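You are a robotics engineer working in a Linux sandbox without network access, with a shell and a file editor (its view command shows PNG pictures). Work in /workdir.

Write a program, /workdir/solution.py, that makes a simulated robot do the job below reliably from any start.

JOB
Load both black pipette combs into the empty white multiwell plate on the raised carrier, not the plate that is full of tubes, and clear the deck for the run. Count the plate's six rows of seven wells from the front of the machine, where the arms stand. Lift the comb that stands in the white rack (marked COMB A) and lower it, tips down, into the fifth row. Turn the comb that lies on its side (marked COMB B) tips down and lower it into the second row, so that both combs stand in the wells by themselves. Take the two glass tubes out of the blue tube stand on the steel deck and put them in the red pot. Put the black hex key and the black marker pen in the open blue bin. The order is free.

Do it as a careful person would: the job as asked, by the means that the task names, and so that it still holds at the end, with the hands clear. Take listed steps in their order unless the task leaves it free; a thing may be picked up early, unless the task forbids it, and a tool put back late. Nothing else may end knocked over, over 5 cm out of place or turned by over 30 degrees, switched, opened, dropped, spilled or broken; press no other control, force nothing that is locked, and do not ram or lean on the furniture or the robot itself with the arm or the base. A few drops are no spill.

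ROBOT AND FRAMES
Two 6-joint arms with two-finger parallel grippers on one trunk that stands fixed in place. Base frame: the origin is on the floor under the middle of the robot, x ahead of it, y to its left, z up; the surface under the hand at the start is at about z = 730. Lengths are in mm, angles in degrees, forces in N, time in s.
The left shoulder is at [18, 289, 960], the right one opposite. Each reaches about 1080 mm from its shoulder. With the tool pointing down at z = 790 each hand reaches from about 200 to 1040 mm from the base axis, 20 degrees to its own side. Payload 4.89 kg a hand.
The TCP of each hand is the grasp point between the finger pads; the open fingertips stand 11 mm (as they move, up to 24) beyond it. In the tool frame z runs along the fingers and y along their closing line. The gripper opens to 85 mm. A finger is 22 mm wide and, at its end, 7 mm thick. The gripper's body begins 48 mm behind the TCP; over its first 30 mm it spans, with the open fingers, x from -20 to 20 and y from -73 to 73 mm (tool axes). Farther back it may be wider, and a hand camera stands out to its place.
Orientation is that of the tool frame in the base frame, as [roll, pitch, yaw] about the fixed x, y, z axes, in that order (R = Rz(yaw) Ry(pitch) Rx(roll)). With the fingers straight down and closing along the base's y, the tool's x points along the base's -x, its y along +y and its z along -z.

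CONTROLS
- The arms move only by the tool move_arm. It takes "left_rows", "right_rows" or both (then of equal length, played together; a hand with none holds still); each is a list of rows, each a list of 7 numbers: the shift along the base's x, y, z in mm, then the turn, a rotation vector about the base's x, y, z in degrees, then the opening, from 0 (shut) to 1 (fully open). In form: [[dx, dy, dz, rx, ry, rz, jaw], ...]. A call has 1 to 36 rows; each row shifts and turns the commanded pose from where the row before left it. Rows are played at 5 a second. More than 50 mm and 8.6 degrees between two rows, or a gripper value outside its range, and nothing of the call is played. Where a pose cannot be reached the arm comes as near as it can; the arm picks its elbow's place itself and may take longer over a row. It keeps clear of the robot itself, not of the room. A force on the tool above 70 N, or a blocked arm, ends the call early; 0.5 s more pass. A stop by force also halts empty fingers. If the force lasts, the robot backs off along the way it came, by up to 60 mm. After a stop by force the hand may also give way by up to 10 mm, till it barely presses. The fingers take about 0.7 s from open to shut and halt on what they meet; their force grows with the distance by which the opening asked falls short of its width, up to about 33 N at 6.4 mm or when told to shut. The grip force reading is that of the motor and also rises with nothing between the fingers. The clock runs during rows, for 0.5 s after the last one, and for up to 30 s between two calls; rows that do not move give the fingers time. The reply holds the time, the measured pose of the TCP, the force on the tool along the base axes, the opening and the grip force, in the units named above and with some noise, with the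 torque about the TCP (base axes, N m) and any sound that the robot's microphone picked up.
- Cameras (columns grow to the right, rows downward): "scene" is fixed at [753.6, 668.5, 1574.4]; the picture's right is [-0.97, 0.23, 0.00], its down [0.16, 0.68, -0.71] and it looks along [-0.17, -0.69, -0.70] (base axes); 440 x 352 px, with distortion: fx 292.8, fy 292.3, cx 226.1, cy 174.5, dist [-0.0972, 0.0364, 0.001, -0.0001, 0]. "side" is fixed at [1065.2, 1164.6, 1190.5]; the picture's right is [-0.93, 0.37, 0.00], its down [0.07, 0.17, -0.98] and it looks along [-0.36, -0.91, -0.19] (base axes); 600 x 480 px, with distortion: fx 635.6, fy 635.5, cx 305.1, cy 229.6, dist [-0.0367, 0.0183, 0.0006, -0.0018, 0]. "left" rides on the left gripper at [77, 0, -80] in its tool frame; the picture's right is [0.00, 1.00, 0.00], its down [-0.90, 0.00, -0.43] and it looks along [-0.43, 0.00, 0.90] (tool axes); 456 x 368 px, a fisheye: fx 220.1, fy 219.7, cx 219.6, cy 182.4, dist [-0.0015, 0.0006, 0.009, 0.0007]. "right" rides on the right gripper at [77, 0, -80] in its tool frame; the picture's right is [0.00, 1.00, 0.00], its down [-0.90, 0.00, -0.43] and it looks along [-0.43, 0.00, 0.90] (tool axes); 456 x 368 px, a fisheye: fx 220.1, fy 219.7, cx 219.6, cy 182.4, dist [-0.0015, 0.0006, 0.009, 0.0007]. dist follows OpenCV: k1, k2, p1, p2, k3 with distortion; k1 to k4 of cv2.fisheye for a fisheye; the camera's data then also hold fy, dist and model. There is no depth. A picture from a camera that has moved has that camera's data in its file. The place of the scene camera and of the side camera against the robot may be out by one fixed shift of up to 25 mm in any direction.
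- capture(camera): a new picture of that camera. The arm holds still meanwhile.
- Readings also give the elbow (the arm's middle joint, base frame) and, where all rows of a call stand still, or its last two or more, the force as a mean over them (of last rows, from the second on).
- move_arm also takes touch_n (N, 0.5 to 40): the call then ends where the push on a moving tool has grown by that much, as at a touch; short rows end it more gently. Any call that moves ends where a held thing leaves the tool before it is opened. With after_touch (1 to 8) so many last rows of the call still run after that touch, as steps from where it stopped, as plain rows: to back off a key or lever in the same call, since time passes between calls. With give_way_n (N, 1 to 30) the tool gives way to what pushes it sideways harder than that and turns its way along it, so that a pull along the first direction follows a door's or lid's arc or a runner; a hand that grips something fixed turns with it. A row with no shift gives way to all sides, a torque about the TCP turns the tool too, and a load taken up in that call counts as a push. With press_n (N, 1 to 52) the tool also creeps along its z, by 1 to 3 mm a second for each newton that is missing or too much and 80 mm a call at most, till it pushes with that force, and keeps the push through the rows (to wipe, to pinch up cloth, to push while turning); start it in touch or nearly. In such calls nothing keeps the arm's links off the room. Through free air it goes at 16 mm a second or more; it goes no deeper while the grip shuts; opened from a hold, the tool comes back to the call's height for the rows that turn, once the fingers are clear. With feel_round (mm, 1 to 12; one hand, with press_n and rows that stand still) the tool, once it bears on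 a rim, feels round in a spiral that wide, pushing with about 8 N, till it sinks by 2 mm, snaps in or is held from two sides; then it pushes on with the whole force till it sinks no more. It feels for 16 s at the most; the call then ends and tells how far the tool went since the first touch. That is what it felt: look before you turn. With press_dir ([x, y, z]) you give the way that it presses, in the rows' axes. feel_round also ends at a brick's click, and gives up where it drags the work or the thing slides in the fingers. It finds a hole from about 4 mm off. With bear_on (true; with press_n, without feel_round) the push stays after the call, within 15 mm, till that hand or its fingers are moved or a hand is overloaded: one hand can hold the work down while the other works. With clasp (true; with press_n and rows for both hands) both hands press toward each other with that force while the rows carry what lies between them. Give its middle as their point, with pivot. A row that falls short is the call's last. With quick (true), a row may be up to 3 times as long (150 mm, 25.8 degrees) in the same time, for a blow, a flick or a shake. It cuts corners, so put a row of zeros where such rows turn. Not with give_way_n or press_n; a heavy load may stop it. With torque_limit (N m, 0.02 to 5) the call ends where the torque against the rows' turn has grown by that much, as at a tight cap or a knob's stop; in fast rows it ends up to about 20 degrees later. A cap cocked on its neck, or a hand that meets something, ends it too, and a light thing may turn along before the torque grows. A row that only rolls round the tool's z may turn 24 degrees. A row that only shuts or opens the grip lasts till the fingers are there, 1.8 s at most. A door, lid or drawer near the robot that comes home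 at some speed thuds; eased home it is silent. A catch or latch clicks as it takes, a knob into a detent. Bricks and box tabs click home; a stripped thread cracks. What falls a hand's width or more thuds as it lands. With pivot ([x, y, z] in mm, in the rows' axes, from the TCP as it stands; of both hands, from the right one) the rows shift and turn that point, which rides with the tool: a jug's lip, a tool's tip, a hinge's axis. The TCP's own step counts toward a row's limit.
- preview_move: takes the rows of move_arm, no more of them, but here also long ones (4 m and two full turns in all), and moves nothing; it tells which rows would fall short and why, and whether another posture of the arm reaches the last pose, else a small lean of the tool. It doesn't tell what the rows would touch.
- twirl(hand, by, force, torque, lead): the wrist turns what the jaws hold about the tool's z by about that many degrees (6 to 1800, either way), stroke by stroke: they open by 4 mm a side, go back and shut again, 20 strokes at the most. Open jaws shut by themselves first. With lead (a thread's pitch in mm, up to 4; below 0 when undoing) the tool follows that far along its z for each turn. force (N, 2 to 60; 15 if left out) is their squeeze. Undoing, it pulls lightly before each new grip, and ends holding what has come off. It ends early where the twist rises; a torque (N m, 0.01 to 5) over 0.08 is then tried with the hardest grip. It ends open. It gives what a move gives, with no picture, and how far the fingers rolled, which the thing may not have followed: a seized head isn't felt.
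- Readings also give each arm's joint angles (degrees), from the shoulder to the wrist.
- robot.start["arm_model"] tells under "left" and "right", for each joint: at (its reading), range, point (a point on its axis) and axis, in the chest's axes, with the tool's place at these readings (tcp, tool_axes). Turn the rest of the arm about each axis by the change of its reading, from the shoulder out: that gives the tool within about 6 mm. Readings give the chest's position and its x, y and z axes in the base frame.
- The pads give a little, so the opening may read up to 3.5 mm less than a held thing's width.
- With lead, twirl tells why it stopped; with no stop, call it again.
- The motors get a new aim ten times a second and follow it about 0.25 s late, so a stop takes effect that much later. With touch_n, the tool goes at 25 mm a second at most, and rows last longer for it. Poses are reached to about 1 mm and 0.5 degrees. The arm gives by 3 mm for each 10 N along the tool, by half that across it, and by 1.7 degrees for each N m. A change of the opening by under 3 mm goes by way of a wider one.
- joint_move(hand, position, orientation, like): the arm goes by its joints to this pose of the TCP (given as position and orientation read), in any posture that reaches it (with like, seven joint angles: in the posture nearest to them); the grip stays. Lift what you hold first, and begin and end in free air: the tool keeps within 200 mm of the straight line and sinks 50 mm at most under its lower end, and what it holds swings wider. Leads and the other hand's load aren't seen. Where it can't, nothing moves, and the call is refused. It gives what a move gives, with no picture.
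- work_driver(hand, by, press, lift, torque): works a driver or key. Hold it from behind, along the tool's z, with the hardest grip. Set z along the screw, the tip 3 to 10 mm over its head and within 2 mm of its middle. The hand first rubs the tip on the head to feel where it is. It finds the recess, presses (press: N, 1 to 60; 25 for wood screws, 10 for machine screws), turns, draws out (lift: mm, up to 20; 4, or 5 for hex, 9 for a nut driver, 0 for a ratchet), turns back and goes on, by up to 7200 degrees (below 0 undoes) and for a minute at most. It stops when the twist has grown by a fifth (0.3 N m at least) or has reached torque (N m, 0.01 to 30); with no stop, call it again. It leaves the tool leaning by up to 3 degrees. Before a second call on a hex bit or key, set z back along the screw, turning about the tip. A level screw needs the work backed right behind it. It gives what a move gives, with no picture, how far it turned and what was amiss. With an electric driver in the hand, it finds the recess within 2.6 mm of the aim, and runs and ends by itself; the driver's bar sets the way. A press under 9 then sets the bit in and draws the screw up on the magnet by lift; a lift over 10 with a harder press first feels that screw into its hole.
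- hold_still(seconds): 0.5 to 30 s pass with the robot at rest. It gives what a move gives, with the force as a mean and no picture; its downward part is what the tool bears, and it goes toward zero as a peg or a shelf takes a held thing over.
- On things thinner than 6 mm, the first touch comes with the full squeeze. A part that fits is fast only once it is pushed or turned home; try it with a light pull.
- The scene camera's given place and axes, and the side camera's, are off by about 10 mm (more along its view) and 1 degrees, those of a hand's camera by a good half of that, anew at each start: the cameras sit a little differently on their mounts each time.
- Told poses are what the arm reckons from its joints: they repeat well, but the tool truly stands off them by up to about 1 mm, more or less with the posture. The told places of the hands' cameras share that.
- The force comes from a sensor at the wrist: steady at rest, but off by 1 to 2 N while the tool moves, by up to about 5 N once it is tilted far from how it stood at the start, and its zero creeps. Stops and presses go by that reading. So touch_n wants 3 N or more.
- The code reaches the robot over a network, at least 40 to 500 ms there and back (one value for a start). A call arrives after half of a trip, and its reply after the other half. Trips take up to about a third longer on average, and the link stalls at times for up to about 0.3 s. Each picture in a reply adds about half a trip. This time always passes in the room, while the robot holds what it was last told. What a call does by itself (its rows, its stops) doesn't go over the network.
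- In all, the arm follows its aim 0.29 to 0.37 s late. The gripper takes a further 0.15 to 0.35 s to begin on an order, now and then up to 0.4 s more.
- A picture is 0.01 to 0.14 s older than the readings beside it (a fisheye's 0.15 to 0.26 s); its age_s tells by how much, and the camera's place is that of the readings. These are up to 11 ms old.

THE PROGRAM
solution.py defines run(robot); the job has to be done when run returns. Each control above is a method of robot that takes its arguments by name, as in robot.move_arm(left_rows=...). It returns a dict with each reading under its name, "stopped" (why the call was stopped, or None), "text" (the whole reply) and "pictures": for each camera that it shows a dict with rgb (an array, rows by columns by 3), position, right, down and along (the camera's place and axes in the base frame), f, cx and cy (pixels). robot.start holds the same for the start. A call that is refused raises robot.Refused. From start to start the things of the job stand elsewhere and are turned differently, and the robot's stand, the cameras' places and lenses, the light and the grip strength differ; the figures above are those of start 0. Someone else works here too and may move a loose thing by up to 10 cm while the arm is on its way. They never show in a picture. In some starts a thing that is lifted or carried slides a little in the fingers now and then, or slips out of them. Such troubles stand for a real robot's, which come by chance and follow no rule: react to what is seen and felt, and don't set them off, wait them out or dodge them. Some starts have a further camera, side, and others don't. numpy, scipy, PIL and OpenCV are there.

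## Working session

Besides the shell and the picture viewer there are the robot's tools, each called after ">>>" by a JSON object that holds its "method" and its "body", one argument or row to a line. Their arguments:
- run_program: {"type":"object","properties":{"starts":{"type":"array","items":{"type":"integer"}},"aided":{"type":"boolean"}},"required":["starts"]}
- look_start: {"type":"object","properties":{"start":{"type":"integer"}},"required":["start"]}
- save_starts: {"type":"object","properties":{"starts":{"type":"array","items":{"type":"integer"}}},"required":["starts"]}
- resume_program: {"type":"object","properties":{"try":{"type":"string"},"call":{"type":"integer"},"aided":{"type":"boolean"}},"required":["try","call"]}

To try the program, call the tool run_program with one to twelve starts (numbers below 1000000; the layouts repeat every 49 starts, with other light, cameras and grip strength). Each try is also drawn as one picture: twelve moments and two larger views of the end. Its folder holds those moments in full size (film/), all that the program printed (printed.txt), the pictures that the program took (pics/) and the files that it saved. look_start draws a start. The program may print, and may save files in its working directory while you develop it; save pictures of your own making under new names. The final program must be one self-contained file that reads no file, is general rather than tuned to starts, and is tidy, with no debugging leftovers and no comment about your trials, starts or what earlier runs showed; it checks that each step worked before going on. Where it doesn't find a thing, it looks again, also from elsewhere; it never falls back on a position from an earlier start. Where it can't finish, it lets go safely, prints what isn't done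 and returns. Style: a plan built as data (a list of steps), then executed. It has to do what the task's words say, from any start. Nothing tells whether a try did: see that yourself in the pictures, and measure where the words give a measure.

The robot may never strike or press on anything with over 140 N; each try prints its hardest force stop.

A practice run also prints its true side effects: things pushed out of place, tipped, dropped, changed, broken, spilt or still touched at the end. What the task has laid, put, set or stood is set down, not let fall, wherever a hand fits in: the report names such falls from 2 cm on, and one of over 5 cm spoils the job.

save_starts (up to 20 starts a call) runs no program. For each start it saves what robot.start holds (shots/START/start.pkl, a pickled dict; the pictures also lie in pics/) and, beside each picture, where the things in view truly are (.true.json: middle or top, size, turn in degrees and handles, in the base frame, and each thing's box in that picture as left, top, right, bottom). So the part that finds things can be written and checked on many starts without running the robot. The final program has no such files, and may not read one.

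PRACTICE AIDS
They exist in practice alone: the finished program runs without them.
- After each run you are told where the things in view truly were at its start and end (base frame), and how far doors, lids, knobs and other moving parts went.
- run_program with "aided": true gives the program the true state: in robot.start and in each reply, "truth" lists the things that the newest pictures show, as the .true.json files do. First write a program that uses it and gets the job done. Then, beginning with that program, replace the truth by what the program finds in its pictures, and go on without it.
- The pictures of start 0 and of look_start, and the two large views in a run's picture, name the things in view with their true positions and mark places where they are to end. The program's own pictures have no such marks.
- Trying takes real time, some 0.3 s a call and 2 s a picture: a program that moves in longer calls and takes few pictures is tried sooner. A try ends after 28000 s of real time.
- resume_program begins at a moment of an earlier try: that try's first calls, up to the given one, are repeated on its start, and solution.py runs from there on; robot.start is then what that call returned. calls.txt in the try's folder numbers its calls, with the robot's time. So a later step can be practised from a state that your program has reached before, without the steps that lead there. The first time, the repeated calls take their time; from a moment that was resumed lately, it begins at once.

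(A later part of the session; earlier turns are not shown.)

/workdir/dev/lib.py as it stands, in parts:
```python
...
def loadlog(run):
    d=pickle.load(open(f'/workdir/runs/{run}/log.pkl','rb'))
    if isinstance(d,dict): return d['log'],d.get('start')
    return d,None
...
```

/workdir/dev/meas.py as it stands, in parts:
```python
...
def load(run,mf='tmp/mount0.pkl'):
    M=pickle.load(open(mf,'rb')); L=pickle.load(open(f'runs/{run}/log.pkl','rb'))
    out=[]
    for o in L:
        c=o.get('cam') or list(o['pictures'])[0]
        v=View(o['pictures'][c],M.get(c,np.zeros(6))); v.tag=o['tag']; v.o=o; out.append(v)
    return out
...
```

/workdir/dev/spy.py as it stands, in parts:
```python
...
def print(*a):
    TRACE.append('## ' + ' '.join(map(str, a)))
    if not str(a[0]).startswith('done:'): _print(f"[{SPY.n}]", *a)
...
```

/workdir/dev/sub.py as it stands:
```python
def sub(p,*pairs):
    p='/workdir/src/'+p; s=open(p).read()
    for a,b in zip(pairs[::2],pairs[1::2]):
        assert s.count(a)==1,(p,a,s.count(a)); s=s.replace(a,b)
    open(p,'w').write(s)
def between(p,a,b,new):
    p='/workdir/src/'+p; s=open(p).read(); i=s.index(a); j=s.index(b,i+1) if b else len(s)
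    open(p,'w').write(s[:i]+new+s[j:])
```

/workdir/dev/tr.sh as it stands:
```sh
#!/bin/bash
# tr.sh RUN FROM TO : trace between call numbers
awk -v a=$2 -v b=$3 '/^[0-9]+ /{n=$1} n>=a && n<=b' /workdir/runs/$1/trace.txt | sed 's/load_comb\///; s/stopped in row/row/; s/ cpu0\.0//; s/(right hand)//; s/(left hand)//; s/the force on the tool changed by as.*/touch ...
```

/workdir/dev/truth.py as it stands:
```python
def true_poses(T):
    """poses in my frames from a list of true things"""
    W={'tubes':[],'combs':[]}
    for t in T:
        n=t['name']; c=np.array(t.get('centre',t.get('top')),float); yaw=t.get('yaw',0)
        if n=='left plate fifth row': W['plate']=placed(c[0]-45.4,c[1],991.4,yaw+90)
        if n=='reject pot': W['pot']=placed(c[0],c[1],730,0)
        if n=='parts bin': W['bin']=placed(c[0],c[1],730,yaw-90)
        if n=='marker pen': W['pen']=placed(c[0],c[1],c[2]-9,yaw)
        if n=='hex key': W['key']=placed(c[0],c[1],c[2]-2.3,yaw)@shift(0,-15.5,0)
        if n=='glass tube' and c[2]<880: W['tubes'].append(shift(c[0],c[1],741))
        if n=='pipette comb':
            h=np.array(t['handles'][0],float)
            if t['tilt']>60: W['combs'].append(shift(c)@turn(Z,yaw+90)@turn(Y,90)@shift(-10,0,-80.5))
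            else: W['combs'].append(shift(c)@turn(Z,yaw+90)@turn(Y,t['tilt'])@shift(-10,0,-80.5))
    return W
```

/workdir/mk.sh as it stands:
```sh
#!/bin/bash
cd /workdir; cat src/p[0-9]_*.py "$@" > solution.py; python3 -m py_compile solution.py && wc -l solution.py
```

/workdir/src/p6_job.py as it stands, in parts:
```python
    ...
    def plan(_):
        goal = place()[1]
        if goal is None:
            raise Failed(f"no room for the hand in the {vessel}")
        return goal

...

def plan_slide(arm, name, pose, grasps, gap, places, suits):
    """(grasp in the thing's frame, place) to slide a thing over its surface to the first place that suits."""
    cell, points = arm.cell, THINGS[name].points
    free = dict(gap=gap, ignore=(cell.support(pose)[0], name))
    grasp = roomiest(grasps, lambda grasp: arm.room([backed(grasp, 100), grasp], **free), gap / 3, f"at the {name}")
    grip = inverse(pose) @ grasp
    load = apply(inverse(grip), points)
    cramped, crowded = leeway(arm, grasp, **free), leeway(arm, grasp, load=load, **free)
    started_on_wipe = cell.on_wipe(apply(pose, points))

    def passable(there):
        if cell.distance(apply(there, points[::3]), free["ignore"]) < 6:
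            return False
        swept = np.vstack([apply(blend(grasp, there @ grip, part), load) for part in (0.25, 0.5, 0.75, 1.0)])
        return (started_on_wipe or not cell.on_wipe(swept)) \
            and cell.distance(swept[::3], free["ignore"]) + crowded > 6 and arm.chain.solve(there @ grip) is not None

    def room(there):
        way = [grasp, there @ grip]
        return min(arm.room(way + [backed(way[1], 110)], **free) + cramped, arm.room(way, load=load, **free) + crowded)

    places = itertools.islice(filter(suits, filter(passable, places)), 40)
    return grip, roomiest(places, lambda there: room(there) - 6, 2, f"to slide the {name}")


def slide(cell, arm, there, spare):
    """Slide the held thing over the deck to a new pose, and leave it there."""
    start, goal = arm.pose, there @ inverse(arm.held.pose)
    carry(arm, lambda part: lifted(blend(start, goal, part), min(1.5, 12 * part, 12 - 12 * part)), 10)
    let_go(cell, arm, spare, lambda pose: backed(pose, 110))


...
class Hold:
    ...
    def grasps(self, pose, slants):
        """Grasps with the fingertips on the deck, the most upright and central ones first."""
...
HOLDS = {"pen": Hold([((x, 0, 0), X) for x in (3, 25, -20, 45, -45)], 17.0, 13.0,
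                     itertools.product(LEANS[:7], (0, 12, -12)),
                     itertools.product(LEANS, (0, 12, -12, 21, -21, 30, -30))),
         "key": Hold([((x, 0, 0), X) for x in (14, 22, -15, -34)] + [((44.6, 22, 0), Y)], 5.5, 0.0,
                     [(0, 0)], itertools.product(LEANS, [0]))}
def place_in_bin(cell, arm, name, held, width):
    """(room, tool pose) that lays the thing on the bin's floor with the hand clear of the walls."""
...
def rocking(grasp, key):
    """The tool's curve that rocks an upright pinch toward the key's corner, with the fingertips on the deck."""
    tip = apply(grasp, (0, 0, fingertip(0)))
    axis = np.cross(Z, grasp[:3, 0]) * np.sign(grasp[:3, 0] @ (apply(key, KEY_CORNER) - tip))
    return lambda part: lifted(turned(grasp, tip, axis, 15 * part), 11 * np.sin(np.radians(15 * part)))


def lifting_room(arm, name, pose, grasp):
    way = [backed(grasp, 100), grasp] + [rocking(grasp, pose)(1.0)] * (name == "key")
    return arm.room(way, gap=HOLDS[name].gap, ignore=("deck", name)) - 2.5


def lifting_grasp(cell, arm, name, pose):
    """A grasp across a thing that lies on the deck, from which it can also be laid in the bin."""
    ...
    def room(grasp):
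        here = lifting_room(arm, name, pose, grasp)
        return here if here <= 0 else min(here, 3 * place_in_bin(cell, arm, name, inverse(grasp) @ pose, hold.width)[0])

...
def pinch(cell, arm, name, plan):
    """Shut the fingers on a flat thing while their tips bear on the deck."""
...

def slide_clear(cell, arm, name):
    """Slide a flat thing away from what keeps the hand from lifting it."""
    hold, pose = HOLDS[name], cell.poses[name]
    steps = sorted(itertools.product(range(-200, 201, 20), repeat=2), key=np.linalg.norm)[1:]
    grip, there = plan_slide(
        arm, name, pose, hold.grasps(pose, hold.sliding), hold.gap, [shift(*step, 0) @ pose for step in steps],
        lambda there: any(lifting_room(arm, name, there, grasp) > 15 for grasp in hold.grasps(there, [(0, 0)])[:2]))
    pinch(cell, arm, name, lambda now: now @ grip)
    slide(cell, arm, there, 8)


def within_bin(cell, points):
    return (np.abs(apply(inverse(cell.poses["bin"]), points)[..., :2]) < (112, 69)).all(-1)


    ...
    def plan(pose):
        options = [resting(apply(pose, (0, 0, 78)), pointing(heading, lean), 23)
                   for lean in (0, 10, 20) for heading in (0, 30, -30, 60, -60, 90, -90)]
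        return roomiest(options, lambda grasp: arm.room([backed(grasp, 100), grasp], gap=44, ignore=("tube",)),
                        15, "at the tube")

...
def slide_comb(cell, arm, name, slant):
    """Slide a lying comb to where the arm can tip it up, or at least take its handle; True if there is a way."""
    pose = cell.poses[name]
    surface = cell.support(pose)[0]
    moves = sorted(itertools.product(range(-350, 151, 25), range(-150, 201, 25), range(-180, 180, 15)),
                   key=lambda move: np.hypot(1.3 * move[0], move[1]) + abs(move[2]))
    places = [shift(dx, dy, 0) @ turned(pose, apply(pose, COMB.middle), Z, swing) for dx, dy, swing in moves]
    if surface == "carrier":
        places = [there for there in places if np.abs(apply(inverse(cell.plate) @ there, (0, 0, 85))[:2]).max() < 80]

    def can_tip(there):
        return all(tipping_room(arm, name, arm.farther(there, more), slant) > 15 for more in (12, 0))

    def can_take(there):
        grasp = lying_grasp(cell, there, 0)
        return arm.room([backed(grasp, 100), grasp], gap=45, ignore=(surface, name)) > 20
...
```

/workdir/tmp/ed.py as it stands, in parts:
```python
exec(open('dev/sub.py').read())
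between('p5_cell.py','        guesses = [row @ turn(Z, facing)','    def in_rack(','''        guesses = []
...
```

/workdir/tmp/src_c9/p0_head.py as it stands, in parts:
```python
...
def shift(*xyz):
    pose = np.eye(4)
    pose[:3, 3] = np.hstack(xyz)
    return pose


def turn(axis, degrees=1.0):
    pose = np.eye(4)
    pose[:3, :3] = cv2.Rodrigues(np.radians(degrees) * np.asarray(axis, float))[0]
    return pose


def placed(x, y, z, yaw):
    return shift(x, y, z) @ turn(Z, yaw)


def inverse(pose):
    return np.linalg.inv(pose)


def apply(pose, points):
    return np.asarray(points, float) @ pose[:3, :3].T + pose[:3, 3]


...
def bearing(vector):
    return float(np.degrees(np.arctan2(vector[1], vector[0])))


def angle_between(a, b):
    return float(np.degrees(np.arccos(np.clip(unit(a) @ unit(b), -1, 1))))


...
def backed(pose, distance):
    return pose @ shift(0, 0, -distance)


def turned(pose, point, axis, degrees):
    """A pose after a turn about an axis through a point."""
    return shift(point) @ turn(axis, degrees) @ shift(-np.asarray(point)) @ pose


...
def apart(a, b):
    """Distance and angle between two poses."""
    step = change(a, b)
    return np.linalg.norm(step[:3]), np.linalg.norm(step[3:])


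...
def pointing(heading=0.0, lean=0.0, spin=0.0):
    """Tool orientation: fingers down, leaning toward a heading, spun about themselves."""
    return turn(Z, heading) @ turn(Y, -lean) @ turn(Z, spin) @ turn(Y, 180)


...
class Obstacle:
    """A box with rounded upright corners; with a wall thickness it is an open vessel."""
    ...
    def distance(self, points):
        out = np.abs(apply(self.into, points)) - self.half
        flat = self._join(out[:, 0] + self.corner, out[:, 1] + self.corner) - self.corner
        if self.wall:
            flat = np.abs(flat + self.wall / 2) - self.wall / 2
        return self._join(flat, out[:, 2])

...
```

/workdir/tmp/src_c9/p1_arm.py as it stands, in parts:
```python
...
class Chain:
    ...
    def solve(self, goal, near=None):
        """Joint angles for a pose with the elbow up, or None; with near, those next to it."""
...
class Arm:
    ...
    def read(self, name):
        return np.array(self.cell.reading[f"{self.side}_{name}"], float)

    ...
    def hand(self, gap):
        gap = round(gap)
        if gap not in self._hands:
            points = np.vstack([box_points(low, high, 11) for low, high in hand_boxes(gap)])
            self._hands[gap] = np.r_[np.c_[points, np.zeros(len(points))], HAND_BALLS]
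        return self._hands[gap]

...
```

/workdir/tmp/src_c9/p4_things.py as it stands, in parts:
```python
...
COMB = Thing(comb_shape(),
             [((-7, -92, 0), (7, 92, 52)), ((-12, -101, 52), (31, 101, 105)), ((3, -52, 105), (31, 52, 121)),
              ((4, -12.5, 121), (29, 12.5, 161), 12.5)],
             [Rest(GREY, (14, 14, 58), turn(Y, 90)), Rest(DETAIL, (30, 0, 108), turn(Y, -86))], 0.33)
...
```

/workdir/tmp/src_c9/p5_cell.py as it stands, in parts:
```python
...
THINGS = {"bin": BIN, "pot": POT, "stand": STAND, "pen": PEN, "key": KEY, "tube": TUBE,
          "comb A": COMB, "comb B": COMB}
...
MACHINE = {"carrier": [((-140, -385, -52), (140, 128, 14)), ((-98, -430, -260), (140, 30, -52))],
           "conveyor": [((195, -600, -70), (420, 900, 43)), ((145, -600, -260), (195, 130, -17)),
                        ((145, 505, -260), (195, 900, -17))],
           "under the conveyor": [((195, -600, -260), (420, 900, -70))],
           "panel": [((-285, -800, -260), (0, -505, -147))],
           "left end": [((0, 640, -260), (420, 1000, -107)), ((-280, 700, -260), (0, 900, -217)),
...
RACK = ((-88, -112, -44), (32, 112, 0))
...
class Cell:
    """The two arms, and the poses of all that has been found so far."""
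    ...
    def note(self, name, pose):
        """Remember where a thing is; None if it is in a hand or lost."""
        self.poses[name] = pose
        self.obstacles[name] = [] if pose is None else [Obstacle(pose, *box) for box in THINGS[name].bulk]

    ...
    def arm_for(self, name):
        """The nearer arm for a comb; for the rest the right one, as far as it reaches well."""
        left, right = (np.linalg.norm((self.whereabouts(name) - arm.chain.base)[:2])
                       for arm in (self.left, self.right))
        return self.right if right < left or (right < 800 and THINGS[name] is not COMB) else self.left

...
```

View /workdir/runs/040_start235/film.png

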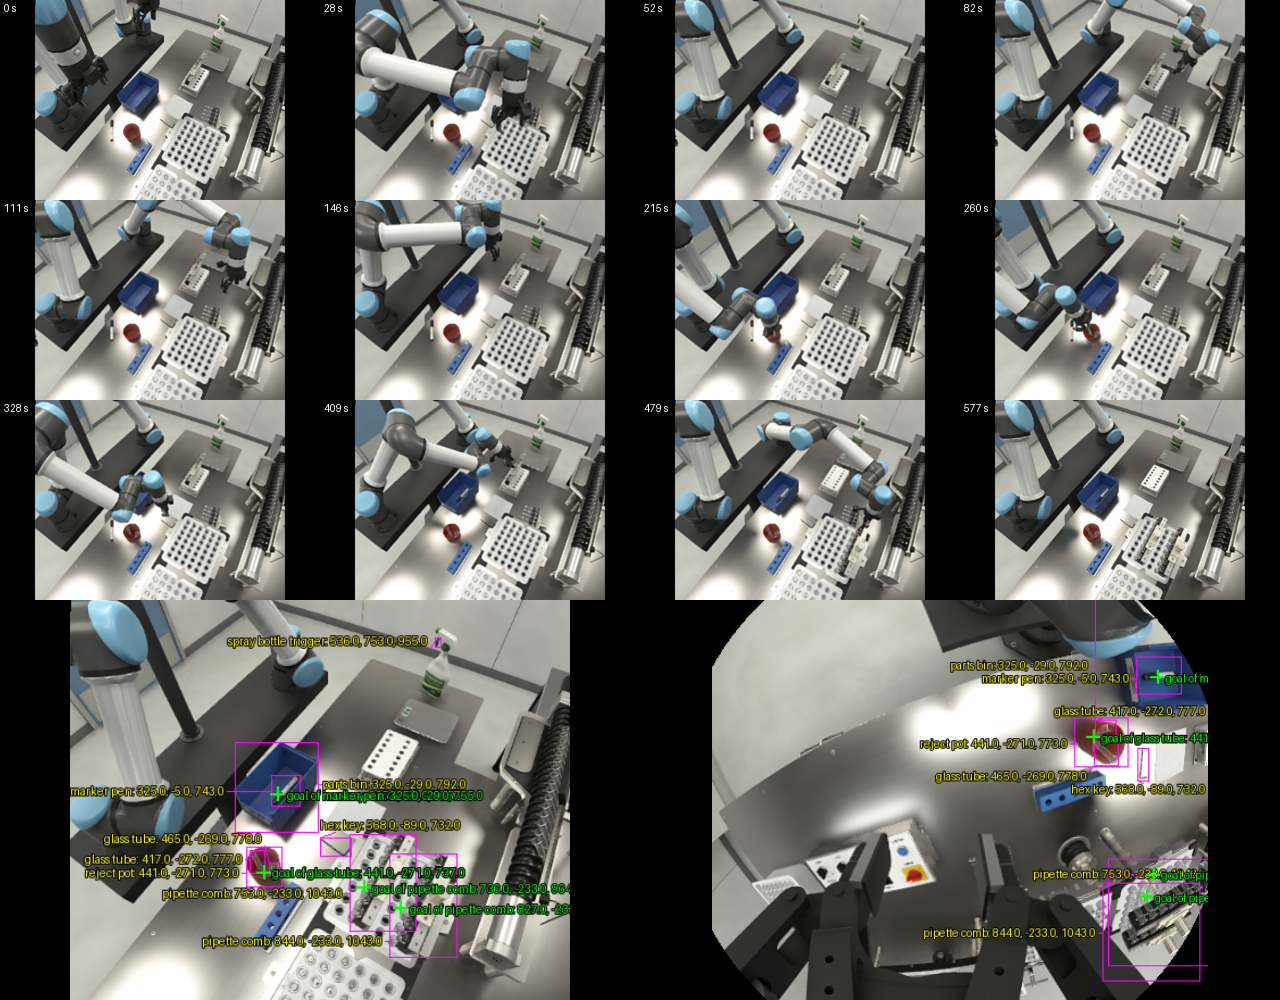

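```bash
cd /workdir && cat > dev/cellof.py <<'EOF'
from lib import *
import lib
def cellof(run,k):
    log,st=loadlog(run); e=log[k]
    class R: start=st
    c=Cell(R); c.reading=dict(st,**e['state']); c.plate,c.rack=e['plate'],e['rack']
    for n in('unseen deck','unseen machine'): c.obstacles.pop(n,None)
    c.obstacles.update({n:[Obstacle(c.plate,*b) for b in bs] for n,bs in MACHINE.items()}); c.obstacles['rack']=[Obstacle(c.rack,*RACK)]
    for n,p in e['poses'].items(): c.note(n,p)
    for a in(c.left,c.right): a.mount=e['mounts'][a.side]
    return c,e
def nearest(arm,pose,gap,ignore):
    q=arm.chain.solve(pose)
    if q is None: return 'unreach'
    p,links=arm.chain.links(q); h=arm.hand(gap); balls=np.r_[links,np.c_[apply(p,h[:,:3]),h[:,3]]]
    best=min(((o.distance(balls[:,:3])-balls[:,3]).min(),n,int((o.distance(balls[:,:3])-balls[:,3]).argmin())-len(links)) for n,g in arm.cell.obstacles.items() if n not in ignore for o in g)
    return f'{best[0]:.0f} {best[1]} #{best[2]}/{len(h)}'
EOF
cat > tmp/x.py <<'EOF'
import sys; sys.path.insert(0,'/workdir/dev')
from cellof import *
c,e=cellof('040_start235',35); arm=c.right; pose=c.poses['key']; hold=HOLDS['key']
for g in hold.grasps(pose,hold.lifting):
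    print(g[:3,3].round(),round(bearing(g[:3,0])),round(lifting_room(arm,'key',pose,g)),nearest(arm,g,14,('deck','key')),nearest(arm,backed(g,100),14,('deck','key')),nearest(arm,rocking(g,pose)(1),14,('deck','key')),place_in_bin(c,arm,'key',inverse(g)@pose,5.5)[0])
steps = sorted(itertools.product(range(-200, 201, 20), repeat=2), key=np.linalg.norm)[1:]
M={}
for s in steps:
    th=shift(*s,0)@pose
    M[s]=max(lifting_room(arm,'key',th,g) for g in hold.grasps(th,[(0,0)])[:2])
for x in range(-200,61,20): print(x,' '.join(f'{max(M.get((x,y),0),-99):4.0f}' for y in range(-200,201,20)))
EOF
python3 tmp/x.py
```

```text
[ 579. -106.  755.] 171 -67 4 carrier #-5/589 -16 carrier #586/589 -65 carrier #-5/589 6.259178370033965
[ 579. -106.  755.] -9 -67 4 carrier #-5/589 -42 carrier #588/589 -65 carrier #-5/589 6.259178370017878
[ 587. -107.  755.] 171 -72 -4 carrier #-5/589 -24 carrier #586/589 -69 carrier #-5/589 6.259178370034476
[ 587. -107.  755.] -9 -72 -4 carrier #-5/589 -43 carrier #588/589 -69 carrier #-5/589 6.25917837001856
[ 551. -101.  755.] 171 -38 32 carrier #-5/589 13 carrier #586/589 -36 carrier #-5/589 6.259178370031577
[ 551. -101.  755.] -9 -38 32 carrier #-5/589 -24 carrier #588/589 -36 carrier #-5/589 6.259178370015832
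[532. -99. 755.] 171 -22 20 bin #588/589 31 carrier #586/589 -19 carrier #-4/589 6.25917837003044
[532. -99. 755.] -9 -22 51 carrier #-5/589 -5 carrier #588/589 -19 carrier #-4/589 6.259178370014638
[613. -89. 755.] -99 -29 -26 carrier #-5/589 -21 carrier #-1/589 -20 carrier #-5/589 1.3294392041854053
[613. -89. 755.] 81 -28 -26 carrier #-5/589 -21 carrier #-1/589 -19 carrier #-5/589 1.32771192818916
-200  -14  -14  -13  -14  -14   -9   -9  -23  -43  -43  -43  -43  -42  -41  -40  -39  -38  -37  -37  -38  -37
-180  -15  -14  -14  -14  -15  -11   -9  -23  -37  -38  -39  -39  -40  -41  -42  -43  -44  -43  -42  -41  -34
-160  -15  -10   -9  -12  -15  -11   -5  -23  -33  -18  -19  -19  -20  -21  -22  -23  -24  -25  -26  -26  -25
-140  -15  -13  -11  -13  -15   -9   -5  -24  -33  -13  -11  -10  -10  -10  -10   -9   -9   -8   -8   -7   -7
-120  -14  -14  -15  -14  -14   -7   -5  -14  -17  -18  -18  -19  -20  -20  -19  -19  -18  -17  -17  -16   -7
-100  -13  -14  -14  -14  -11   -5   -5   -3    3    2    2    1   -0   -1   -2   -3   -4   -4   -5   -6   -3
-80   -6  -11  -11   -9   -5   -5   -4    4   10   10   10   10   15   19   18   17   16   16   15   14   10
-60  -17  -17  -17  -16  -10  -10  -10  -10  -10  -10  -10   -9   -3    9   20   15   11    6    1   -3   -7
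-40  -29  -29  -29  -29  -29  -29  -29  -29  -28  -28  -28  -28  -18   -3    3   -2   -7  -11  -16  -20  -23
-20  -47  -47  -47  -47  -47  -47  -47  -47  -47  -47  -47  -45  -29  -10  -15  -19  -24  -28  -33  -37  -39
0  -67  -67  -67  -67  -67  -67  -67  -67  -67  -67    0  -52  -32  -27  -32  -36  -40  -44  -47  -50  -49
20  -79  -79  -79  -79  -79  -79  -79  -79  -79  -79  -72  -52  -41  -43  -46  -49  -50  -50  -50  -51  -48
40  -79  -79  -79  -79  -79  -79  -79  -79  -79  -79  -72  -62  -48  -49  -49  -49  -50  -51  -55  -56  -48
60  -79  -79  -79  -79  -79  -79  -79  -79  -79  -79  -72  -62  -48  -51  -54  -55  -56  -56  -56  -56  -48
```

```bash
cd /workdir && ls shots | tr '\n' ' '; cat dev/m5.py; cat dev/m4.py | head -30; sed -n 1,200p src/p4_things.py | grep -n "KEY\|PEN" 
```

```text
0 1 10 11 12 13 14 15 16 17 18 19 2 20 21 22 23 24 25 26 27 28 29 3 30 31 32 33 34 35 36 37 38 39 4 40 41 42 43 44 45 46 47 48 5 6 7 8 9 from mock import *
def free(W,th,p):
    obs=[Obstacle(W['rack'],*RACK)]+[Obstacle(W['plate'],*b) for n,bs in MACHINE.items() for b in bs if n!='under the conveyor']
    for n in('bin','pot','stand'): obs+=[Obstacle(W[n],*b) for b in THINGS[n].bulk]
    return min(o.distance(apply(p,th.points)).min() for o in obs)>1
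PLAN0=list(lib.PLAN); mode=sys.argv[1]
for seed in map(int,sys.argv[2:]):
    rng=np.random.default_rng(seed)
    def edit(W):
        for _ in range(999):
            name='comb '+mode; k=int(rng.random()<.25); r=COMB.rests[k]
            yaw=(rng.normal()*25+(25 if mode=='B' else 0)+180*k) if rng.random()<.6 else rng.uniform(-180,180)
            c=W['plate'][:2,3]+([rng.uniform(-150,200),rng.uniform(150,420)] if mode=='B' else [rng.uniform(-350,120),rng.uniform(100,600)])
            p=turn(Z,yaw)@r.attitude; p=shift(c-apply(p,COMB.middle)[:2],DECK-COMB.lowest(p))@p
            if free(W,COMB,p) and (mode=='B' or np.linalg.norm(c-apply(W['comb B'],COMB.middle)[:2])>200):
                W[name]=p; print(seed,name,'down' if k else 'up',c.round(),round(bearing(p[:3,2])),end=' | '); return
    lib.PLAN[:]=[s for s in PLAN0 if s[3] or 'into' in s[0] and 'comb' in s[0]]
    one(seed%49,edit)
from mock import *
def free(W,th,p):
    obs=[Obstacle(W['rack'],*RACK)]+[Obstacle(W['plate'],*b) for bs in MACHINE.values() for b in bs]
    for n in('bin','pot','stand'): obs+=[Obstacle(W[n],*b) for b in THINGS[n].bulk]
    return min(o.distance(apply(p,th.points)).min() for o in obs)>3
mode=sys.argv[1]
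for seed in map(int,sys.argv[2:]):
    rng=np.random.default_rng(seed)
    def edit(W):
        for _ in range(999):
            yaw=rng.uniform(-180,180)
            if mode=='T':
                c=W['stand'][:2,3]+rng.uniform(-130,130,2); p=shift(c,738)@turn(Z,yaw)@turn(Y,86)@shift(0,0,-46)
                if free(W,TUBE,p): W['lying']=p; W['tubes'].pop(); print('tube',c.round(),round(yaw),end=' '); return
                continue
            name='comb '+mode; k=rng.integers(2); r=COMB.rests[k]
            if mode=='A': yaw=rng.choice([0,180])+rng.normal()*25
            else: yaw=25+rng.choice([0,180])+rng.normal()*25
            c=(W['rack'][:2,3]+[-30,0]+rng.uniform(-220,220,2)*[1,.5]) if mode=='A' else W['comb B'][:2,3]+[0,40]+rng.uniform(-100,100,2)
            p=turn(Z,yaw)@r.attitude; p=shift(c-apply(p,COMB.middle)[:2],DECK-COMB.lowest(p))@p
            if free(W,COMB,p) and (mode=='B' or np.linalg.norm(c-apply(W['comb B'],COMB.middle)[:2])>230):
                W[name]=p; print(name,'down' if k else 'up',c.round(),round(bearing(p[:3,2])),end=' '); return
    lib.PLAN[:]=[s for s in PLAN0 if s[3] or (mode=='T' and 'tube' in s[0]) or (mode!='T' and 'comb' in s[0])] if 'PLAN0' in globals() or not globals().update(PLAN0=list(lib.PLAN)) else None
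    one(seed%49,edit)
132:PEN = Thing(Shape([rod(0, 0, 9, 18, 67, BLACK, pose=LYING, crease=0.7),
137:KEY = Thing(Shape([block((-47.5, -2.5, 1), (44, 2.5, 4), BLACK, crease=0),
```

```bash
cd /workdir && cat > dev/flat.py <<'EOF'
"""python3 dev/flat.py N_PERTURB layouts... : planning only for key and pen"""
from lib import *
import lib, json
exec(open('/workdir/dev/truth.py').read())
def world(n):
    st=pickle.load(open(f'shots/{n}/start.pkl','rb')); T={}
    for f in glob.glob(f'shots/{n}/pics/*.true.json'):
        d=json.load(open(f)); d=d if isinstance(d,list) else d.get('things',d)
        for t in d: T[(t['name'],tuple(t.get('centre',t.get('top'))))]=t
    W=true_poses(T.values())
    if 'plate' not in W or any(k not in W for k in('pot','bin','pen','key')): return None,list(W)
    off=shift(W['plate'][:3,3]-[880.6,-183,991.4])
    W['rack']=off@placed(702,340,774,0); W['stand']=off@placed(650,-310,730,0)
    W['comb A']=off@shift(632.6,340,735.8)@turn(Y,5.3); W['comb B']=off@shift(915,91,751)@turn(Z,8)@turn(Y,90)@shift(-10,0,-80.5)
    class R: start=st
    c=Cell(R); c.plate,c.rack=W['plate'],W['rack']
    for k in('unseen deck','unseen machine'): c.obstacles.pop(k,None)
    c.obstacles.update({k:[Obstacle(c.plate,*b) for b in bs] for k,bs in MACHINE.items()}); c.obstacles['rack']=[Obstacle(c.rack,*RACK)]
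    for k in('pot','bin','pen','key','stand','comb A','comb B'): c.note(k,W[k])
    c.reading=dict(st)
    for a,s in((c.left,1),(c.right,-1)):
        q=np.array(st[a.side+'_joint angles'],float); q[a.chain.used]=a.chain.solve(shift(320,600*s,1180)@pointing(20*s)); c.reading[a.side+'_joint angles']=q
    return c,W
class Done(Exception): pass
def _pinch(c,a,name,plan): _pinch.g=plan(c.poses[name])
def _slide(c,a,there,spare): _slide.there=there
lib.pinch,lib.slide=_pinch,_slide
def trial(c,name):
    arm=c.arm_for(name); p0=c.poses[name]; t=time.time(); out=''
    try:
        try: lifting_grasp(c,arm,name,p0); return 'ok',''
        except Failed: pass
        slide_clear(c,arm,name); th=_slide.there
        out=f'{arm.side[0]} lean{angle_between(_pinch.g[:3,2],-Z):.0f} by{(th-p0)[:2,3].round()} {apart(p0,th)[1]:.0f}deg'
        c.note(name,th); lifting_grasp(c,c.arm_for(name),name,th)
        return 'slide',out+f' {time.time()-t:.0f}s'
    except Failed as e: return 'FAIL',out+f' {e} {time.time()-t:.0f}s'
    finally: c.note(name,p0)
if __name__=='__main__':
  import collections
  N=int(sys.argv[1]); cnt=collections.Counter()
  for n in map(int,sys.argv[2:]):
    c,W=world(n)
    if c is None: print(n,'incomplete',W); continue
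    rng=np.random.default_rng(n)
    for name in('key','pen'):
        for k in range(N+1):
            p=W[name]
            while k:
                a=rng.uniform(0,6.283); p=shift(rng.uniform(50,100)*np.array([np.cos(a),np.sin(a),0]))@turned(W[name],W[name][:3,3],Z,rng.uniform(-30,30))
                pts=apply(p,THINGS[name].points)
                if c.distance(pts,('deck',name))>8 and pts[:,0].min()>c.plate[0,3]-545 : break
            c.note(name,p); r,txt=trial(c,name); cnt[name,min(k,1),r]+=1
            if r=='FAIL' or (r=='slide' and os.environ.get('V')): print(n,name,k,(p[:2,3]-c.plate[:2,3]).round(),round(bearing(p[:3,0])),r,txt,flush=True)
        c.note(name,None)
  print(sorted(cnt.items()))
EOF
(python3 dev/flat.py 3 $(seq 0 2 48) > tmp/f0.txt 2>&1 &  python3 dev/flat.py 3 $(seq 1 2 48) > tmp/f1.txt 2>&1; wait); cat tmp/f0.txt tmp/f1.txt
```

```text
10 key 1 [-97. 111.] -91 FAIL  no room for the hand at the key 1s
10 key 2 [-110.  189.] -133 FAIL  no room for the hand to slide the key 5s
14 key 2 [-158.   14.] -116 FAIL  no room for the hand to slide the key 7s
20 key 3 [-107.  147.] -65 FAIL  no room for the hand to slide the key 11s
46 key 0 [-174.   30.] -98 FAIL  no room for the hand to slide the key 8s
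46 key 1 [-129.    0.] -112 FAIL  no room for the hand to slide the key 8s
46 key 2 [-175.  -64.] -98 FAIL  no room for the hand to slide the key 5s
[(('key', 0, 'FAIL'), 1), (('key', 0, 'ok'), 16), (('key', 0, 'slide'), 8), (('key', 1, 'FAIL'), 6), (('key', 1, 'ok'), 52), (('key', 1, 'slide'), 17), (('pen', 0, 'ok'), 25), (('pen', 1, 'ok'), 74), (('pen', 1, 'slide'), 1)]
9 key 1 [-141.  -17.] 64 FAIL  no room for the hand to slide the key 7s
9 key 2 [-171.  -55.] 83 FAIL  no room for the hand at the key 2s
13 key 1 [-190.  138.] -12 FAIL  no room for the hand to slide the key 6s
25 key 3 [-106.  104.] -82 FAIL  no room for the hand at the key 2s
35 key 3 [-138.  -81.] -98 FAIL  no room for the hand at the key 2s
39 key 0 [-215.  129.] -9 FAIL  no room for the hand to slide the key 6s
39 key 3 [-179.  179.] 17 FAIL  no room for the hand to slide the key 8s
[(('key', 0, 'FAIL'), 1), (('key', 0, 'ok'), 17), (('key', 0, 'slide'), 6), (('key', 1, 'FAIL'), 6), (('key', 1, 'ok'), 47), (('key', 1, 'slide'), 19), (('pen', 0, 'ok'), 24), (('pen', 1, 'ok'), 72)]
```

```bash
cd /workdir && python3 - <<'EOF'
exec(open('dev/sub.py').read())
sub('p6_job.py', '''def plan_slide(arm, name''', '''def nearby(name, pose, xs, ys, swings):
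    """The poses of a thing after these shifts and swings on its surface, the least ones first."""
    moves = sorted(itertools.product(xs, ys, swings), key=lambda move: np.hypot(1.3 * move[0], move[1]) + abs(move[2]))
    return [shift(x, y, 0) @ turned(pose, apply(pose, THINGS[name].middle), Z, swing) for x, y, swing in moves]


def plan_slide(arm, name''', '''    moves = sorted(itertools.product(range(-350, 151, 25), range(-150, 201, 25), range(-180, 180, 15)),
                   key=lambda move: np.hypot(1.3 * move[0], move[1]) + abs(move[2]))
    places = [shift(dx, dy, 0) @ turned(pose, apply(pose, COMB.middle), Z, swing) for dx, dy, swing in moves]
''', '''    places = nearby(name, pose, range(-350, 151, 25), range(-150, 201, 25), range(-180, 180, 15))
''')
between('p6_job.py', 'def slide_clear(', 'def within_bin(', '''def slide_clear(cell, arm, name):
    """Slide a flat thing away from what keeps the hand from lifting it."""
    def liftable(there):
        return any(lifting_room(arm, name, there, grasp) > 12 for grasp in hold.grasps(there, [(0, 0)])[:6])

    hold, pose = HOLDS[name], cell.poses[name]
    places = nearby(name, pose, range(-240, 121, 20), range(-200, 201, 20), range(-90, 91, 30))
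    grip, there = plan_slide(arm, name, pose, hold.grasps(pose, hold.sliding), hold.gap, places, liftable)
    pinch(cell, arm, name, lambda now: now @ grip)
    slide(cell, arm, there, 8)


''')
sub('p6_job.py', '''    way = [backed(grasp, 100), grasp] + [rocking(grasp, pose)(1.0)] * (name == "key")
    return arm.room(way, gap=HOLDS[name].gap, ignore=("deck", name)) - 2.5
''', '''    way = [backed(grasp, 100), grasp] + [rocking(grasp, pose)(1.0)] * (name == "key")
    free = dict(gap=HOLDS[name].gap, ignore=("deck", name))
    at_end = arm.room(way[-1:], **free)
    return (at_end if at_end < 2.5 else arm.room(way, **free)) - 2.5
''')
EOF
(V=1 python3 dev/flat.py 3 10 14 20 46 > tmp/f0.txt 2>&1 &  V=1 python3 dev/flat.py 3 9 13 25 35 39 > tmp/f1.txt 2>&1; wait); cat tmp/f0.txt tmp/f1.txt
```

```text
10 key 0 [-155.  128.] -111 slide r lean45 by[-60.   0.] 0deg 4s
10 key 1 [-97. 111.] -91 FAIL  no room for the hand at the key 1s
10 key 2 [-110.  189.] -133 FAIL  no room for the hand to slide the key 25s
10 key 3 [-189.   42.] -115 slide r lean10 by[-40.   0.] 0deg 3s
14 key 0 [-165.   99.] -114 slide r lean34 by[-60.   0.] 0deg 4s
14 key 1 [-132.   40.] -102 slide r lean34 by[-100.   80.] 0deg 10s
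14 key 2 [-158.   14.] -116 slide r lean18 by[-62.  92.] 30deg 16s
20 key 0 [-188.   90.] -77 slide r lean26 by[-40.   0.] 0deg 3s
20 key 3 [-107.  147.] -65 slide r lean45 by[-121.  -32.] 30deg 16s
46 key 0 [-174.   30.] -98 slide r lean18 by[-59.  72.] 30deg 16s
46 key 1 [-129.    0.] -112 FAIL  no room for the hand to slide the key 19s
46 key 2 [-175.  -64.] -98 FAIL  no room for the hand to slide the key 18s
46 key 3 [-159.  -21.] -84 slide r lean45 by[-60.  60.] 0deg 3s
[(('key', 0, 'slide'), 4), (('key', 1, 'FAIL'), 4), (('key', 1, 'ok'), 3), (('key', 1, 'slide'), 5), (('pen', 0, 'ok'), 4), (('pen', 1, 'ok'), 12)]
9 key 0 [-185.   30.] 58 slide r lean18 by[-60.  20.] 0deg 3s
9 key 1 [-141.  -17.] 64 slide r lean26 by[-79.  68.] 30deg 8s
9 key 2 [-171.  -55.] 83 FAIL  no room for the hand at the key 2s
13 key 0 [-186.   84.] -39 slide r lean18 by[-80. -20.] 0deg 4s
13 key 1 [-190.  138.] -12 slide r lean18 by[-32.  -2.] 90deg 3s
13 key 2 [-224.   51.] -14 slide r lean10 by[-11.  11.] 60deg 1s
13 key 3 [-122.   78.] -20 slide r lean34 by[-110.   12.] 60deg 11s
25 key 0 [-195.  109.] -59 slide r lean10 by[-22.  28.] 30deg 2s
25 key 1 [-168.  151.] -76 slide r lean18 by[-60.   0.] 0deg 4s
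25 key 3 [-106.  104.] -82 FAIL  no room for the hand at the key 1s
35 key 0 [-163.  -16.] -78 slide r lean45 by[-80.  80.] 0deg 5s
35 key 1 [-201.   46.] -52 slide r lean10 by[-23.   7.] 30deg 1s
35 key 2 [-195.   29.] -67 slide r lean18 by[-40.   0.] 0deg 2s
35 key 3 [-138.  -81.] -98 FAIL  no room for the hand at the key 1s
39 key 0 [-215.  129.] -9 slide r lean10 by[-47.   3.] 30deg 2s
39 key 3 [-179.  179.] 17 slide r lean10 by[-60.   0.] 0deg 2s
[(('key', 0, 'slide'), 5), (('key', 1, 'FAIL'), 3), (('key', 1, 'ok'), 4), (('key', 1, 'slide'), 8), (('pen', 0, 'ok'), 5), (('pen', 1, 'ok'), 15)]
```

```bash
cd /workdir && ./mk.sh dev/spy.py; grep -h "note: bin" runs/040_*/trace.txt | sed 's/.*ERR/ERR/' | awk '{print $1,$2}' | tr '\n' ' '; echo; dev/tr.sh 040_start237 100 128 170 | grep -v "accept\|spot\|PIC" | sed 's/attempt\/stow\///; s/ T\[[^]]*\]//'
```

```text
2148 solution.py
ERR[-0.2, 1.4, ERR[0.3, -0.2, ERR[0.2, 19.1, ERR[0.2, 3.1, ERR[-0.5, 1.4, ERR[-0.1, 1.8, ERR[-2.2, 1.3, ERR[0.2, 1.8, ERR[1.4, -2.3, ERR[0.2, -0.6, ERR[0.2, -0.5, ERR[0.8, -0.8, ERR[0.4, -0.7, ERR[-0.1, -0.7, ERR[0.5, -1.3, ERR[-0.1, -0.3, ERR[0.5, -1.1, ERR[-0.0, -0.2, ERR[-0.5, 0.5, ERR[-1.3, 0.9, ERR[-0.7, 0.9, ERR[-1.5, 0.5, ERR[-0.5, 1.2, ERR[0.4, -0.1, ERR[1.2, -0.6, ERR[0.8, 0.4, ERR[1.0, -0.7, ERR[0.7, 0.3, 
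100 t278 r pinch/feel n12 -> [554.6 -73.1 754.3] F[0.7 -0.5 0.8] gap14.0 g0.2 STOP row 9 : touch
101 t280 r pinch/press n4 -> [554.6 -73.0 754.3] F[-0.1 -1.1 5.2] gap14.0 g0.0
102 t282 r pinch/take/grip/stay n3 -> [554.8 -73.0 754.3] F[0.0 -0.9 4.9] gap6.4 g25.3
      note: key None
103 t283 r seat_key/press n4 -> [554.8 -72.9 754.2] F[-3.5 -2.5 17.8] gap6.4 g25.2
104 t286 r seat_key n11 -> [549.4 -70.6 756.1] F[0.9 -2.2 16.3] gap5.6 g25.3
105 t289 r seat_key n11 -> [555.3 -72.4 754.0] F[-1.0 -0.4 16.0] gap5.6 g25.2
106 t291 r seat_key/press n4 -> [554.9 -72.7 754.1] F[1.5 0.4 4.7] gap5.6 g24.2
107 t294 r carry n8 -> [553.5 -73.5 852.5] F[0.5 -0.2 -0.8] gap0.0 g33.8 STOP row 8 : the held thing left the tool; the comma
      note: key None
## hex key into the bin: the key slipped out of the fingers
108 t296 r attempt/recover/line n9 -> [554.0 -74.0 942.5] F[0.3 -0.9 -0.7] gap0.0 g33.7
109 t300 r locate/look_at/travel n11 -> [557.3 -102.6 1018.9] F[0.1 -0.4 -0.3] gap0.0 g34.3
      note: key [554.8 -155.1 735.0] yaw155.3 z[-0.0 -0.0 -1.0] ERR[1.2 -1.0 0.5] tyaw156.0 tilt180/180.0
111 t305 r locate/look_closely/look_at/travel n9 -> [552.8 -145.6 877.8] F[0.1 -0.3 0.2] gap0.0 g33.2
      note: key [554.8 -154.5 735.0] yaw155.6 z[-0.0 0.0 -1.0] ERR[1.2 -0.4 0.5] tyaw156.0 tilt180/180.0
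113 t310 r pinch/approach/arrive/travel n12 -> [542.4 -148.2 854.6] F[0.7 -0.3 -0.1] gap14.8 g0.0
      note: key [554.2 -154.9 735.0] yaw155.6 z[-0.0 0.0 -1.0] ERR[0.6 -0.8 0.5] tyaw156.0 tilt180/180.0
115 t312 r pinch/close_in/line n5 -> [542.0 -148.7 807.2] F[0.4 -0.4 0.3] gap14.8 g0.0
116 t314 r pinch/close_in/feel n10 -> [540.6 -148.8 761.6] F[0.0 -0.2 0.2] gap14.8 g0.0
117 t316 r pinch/close_in/trim n4 -> [541.0 -149.0 760.4] F[0.0 -0.4 -0.2] gap14.8 g0.0
118 t318 r pinch/feel n11 -> [541.4 -148.8 754.3] F[0.1 -0.3 -0.1] gap14.8 g0.0 STOP row 10 : touch
119 t320 r pinch/press n4 -> [541.4 -148.7 754.2] F[-1.2 -0.2 4.6] gap15.2 g0.1
120 t322 r pinch/take/grip/stay n3 -> [541.4 -149.1 754.1] F[-1.3 -2.2 4.3] gap6.4 g40.5
      note: key None
121 t323 r seat_key/press n4 -> [541.5 -149.1 754.1] F[-4.4 -2.3 17.4] gap6.4 g40.4
122 t326 r seat_key n10 -> [535.5 -146.6 756.1] F[-1.3 -3.4 15.3] gap5.6 g39.6
123 t329 r seat_key n10 -> [541.8 -149.3 754.0] F[-3.7 -1.1 16.3] gap5.6 g39.5
124 t330 r seat_key/press n4 -> [541.8 -149.3 754.0] F[-1.3 -0.3 4.9] gap5.6 g39.5
125 t332 r carry n7 -> [541.8 -149.0 851.9] F[0.3 -0.5 -0.9] gap5.6 g39.7
126 t337 r lay_in_bin/bring/arrive/travel n18 -> [432.4 203.0 939.3] F[1.1 -0.7 -0.8] gap5.6 g39.4
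127 t339 r lay_in_bin/bring/arrive/travel n7 -> [467.9 262.0 908.9] F[0.7 -0.5 -0.2] gap5.6 g39.8
      note: bin [351.2 205.4 730.0] yaw116.7  ERR[0.2 -0.6 0.5] tyaw-153.0 tilt0/0.0
```

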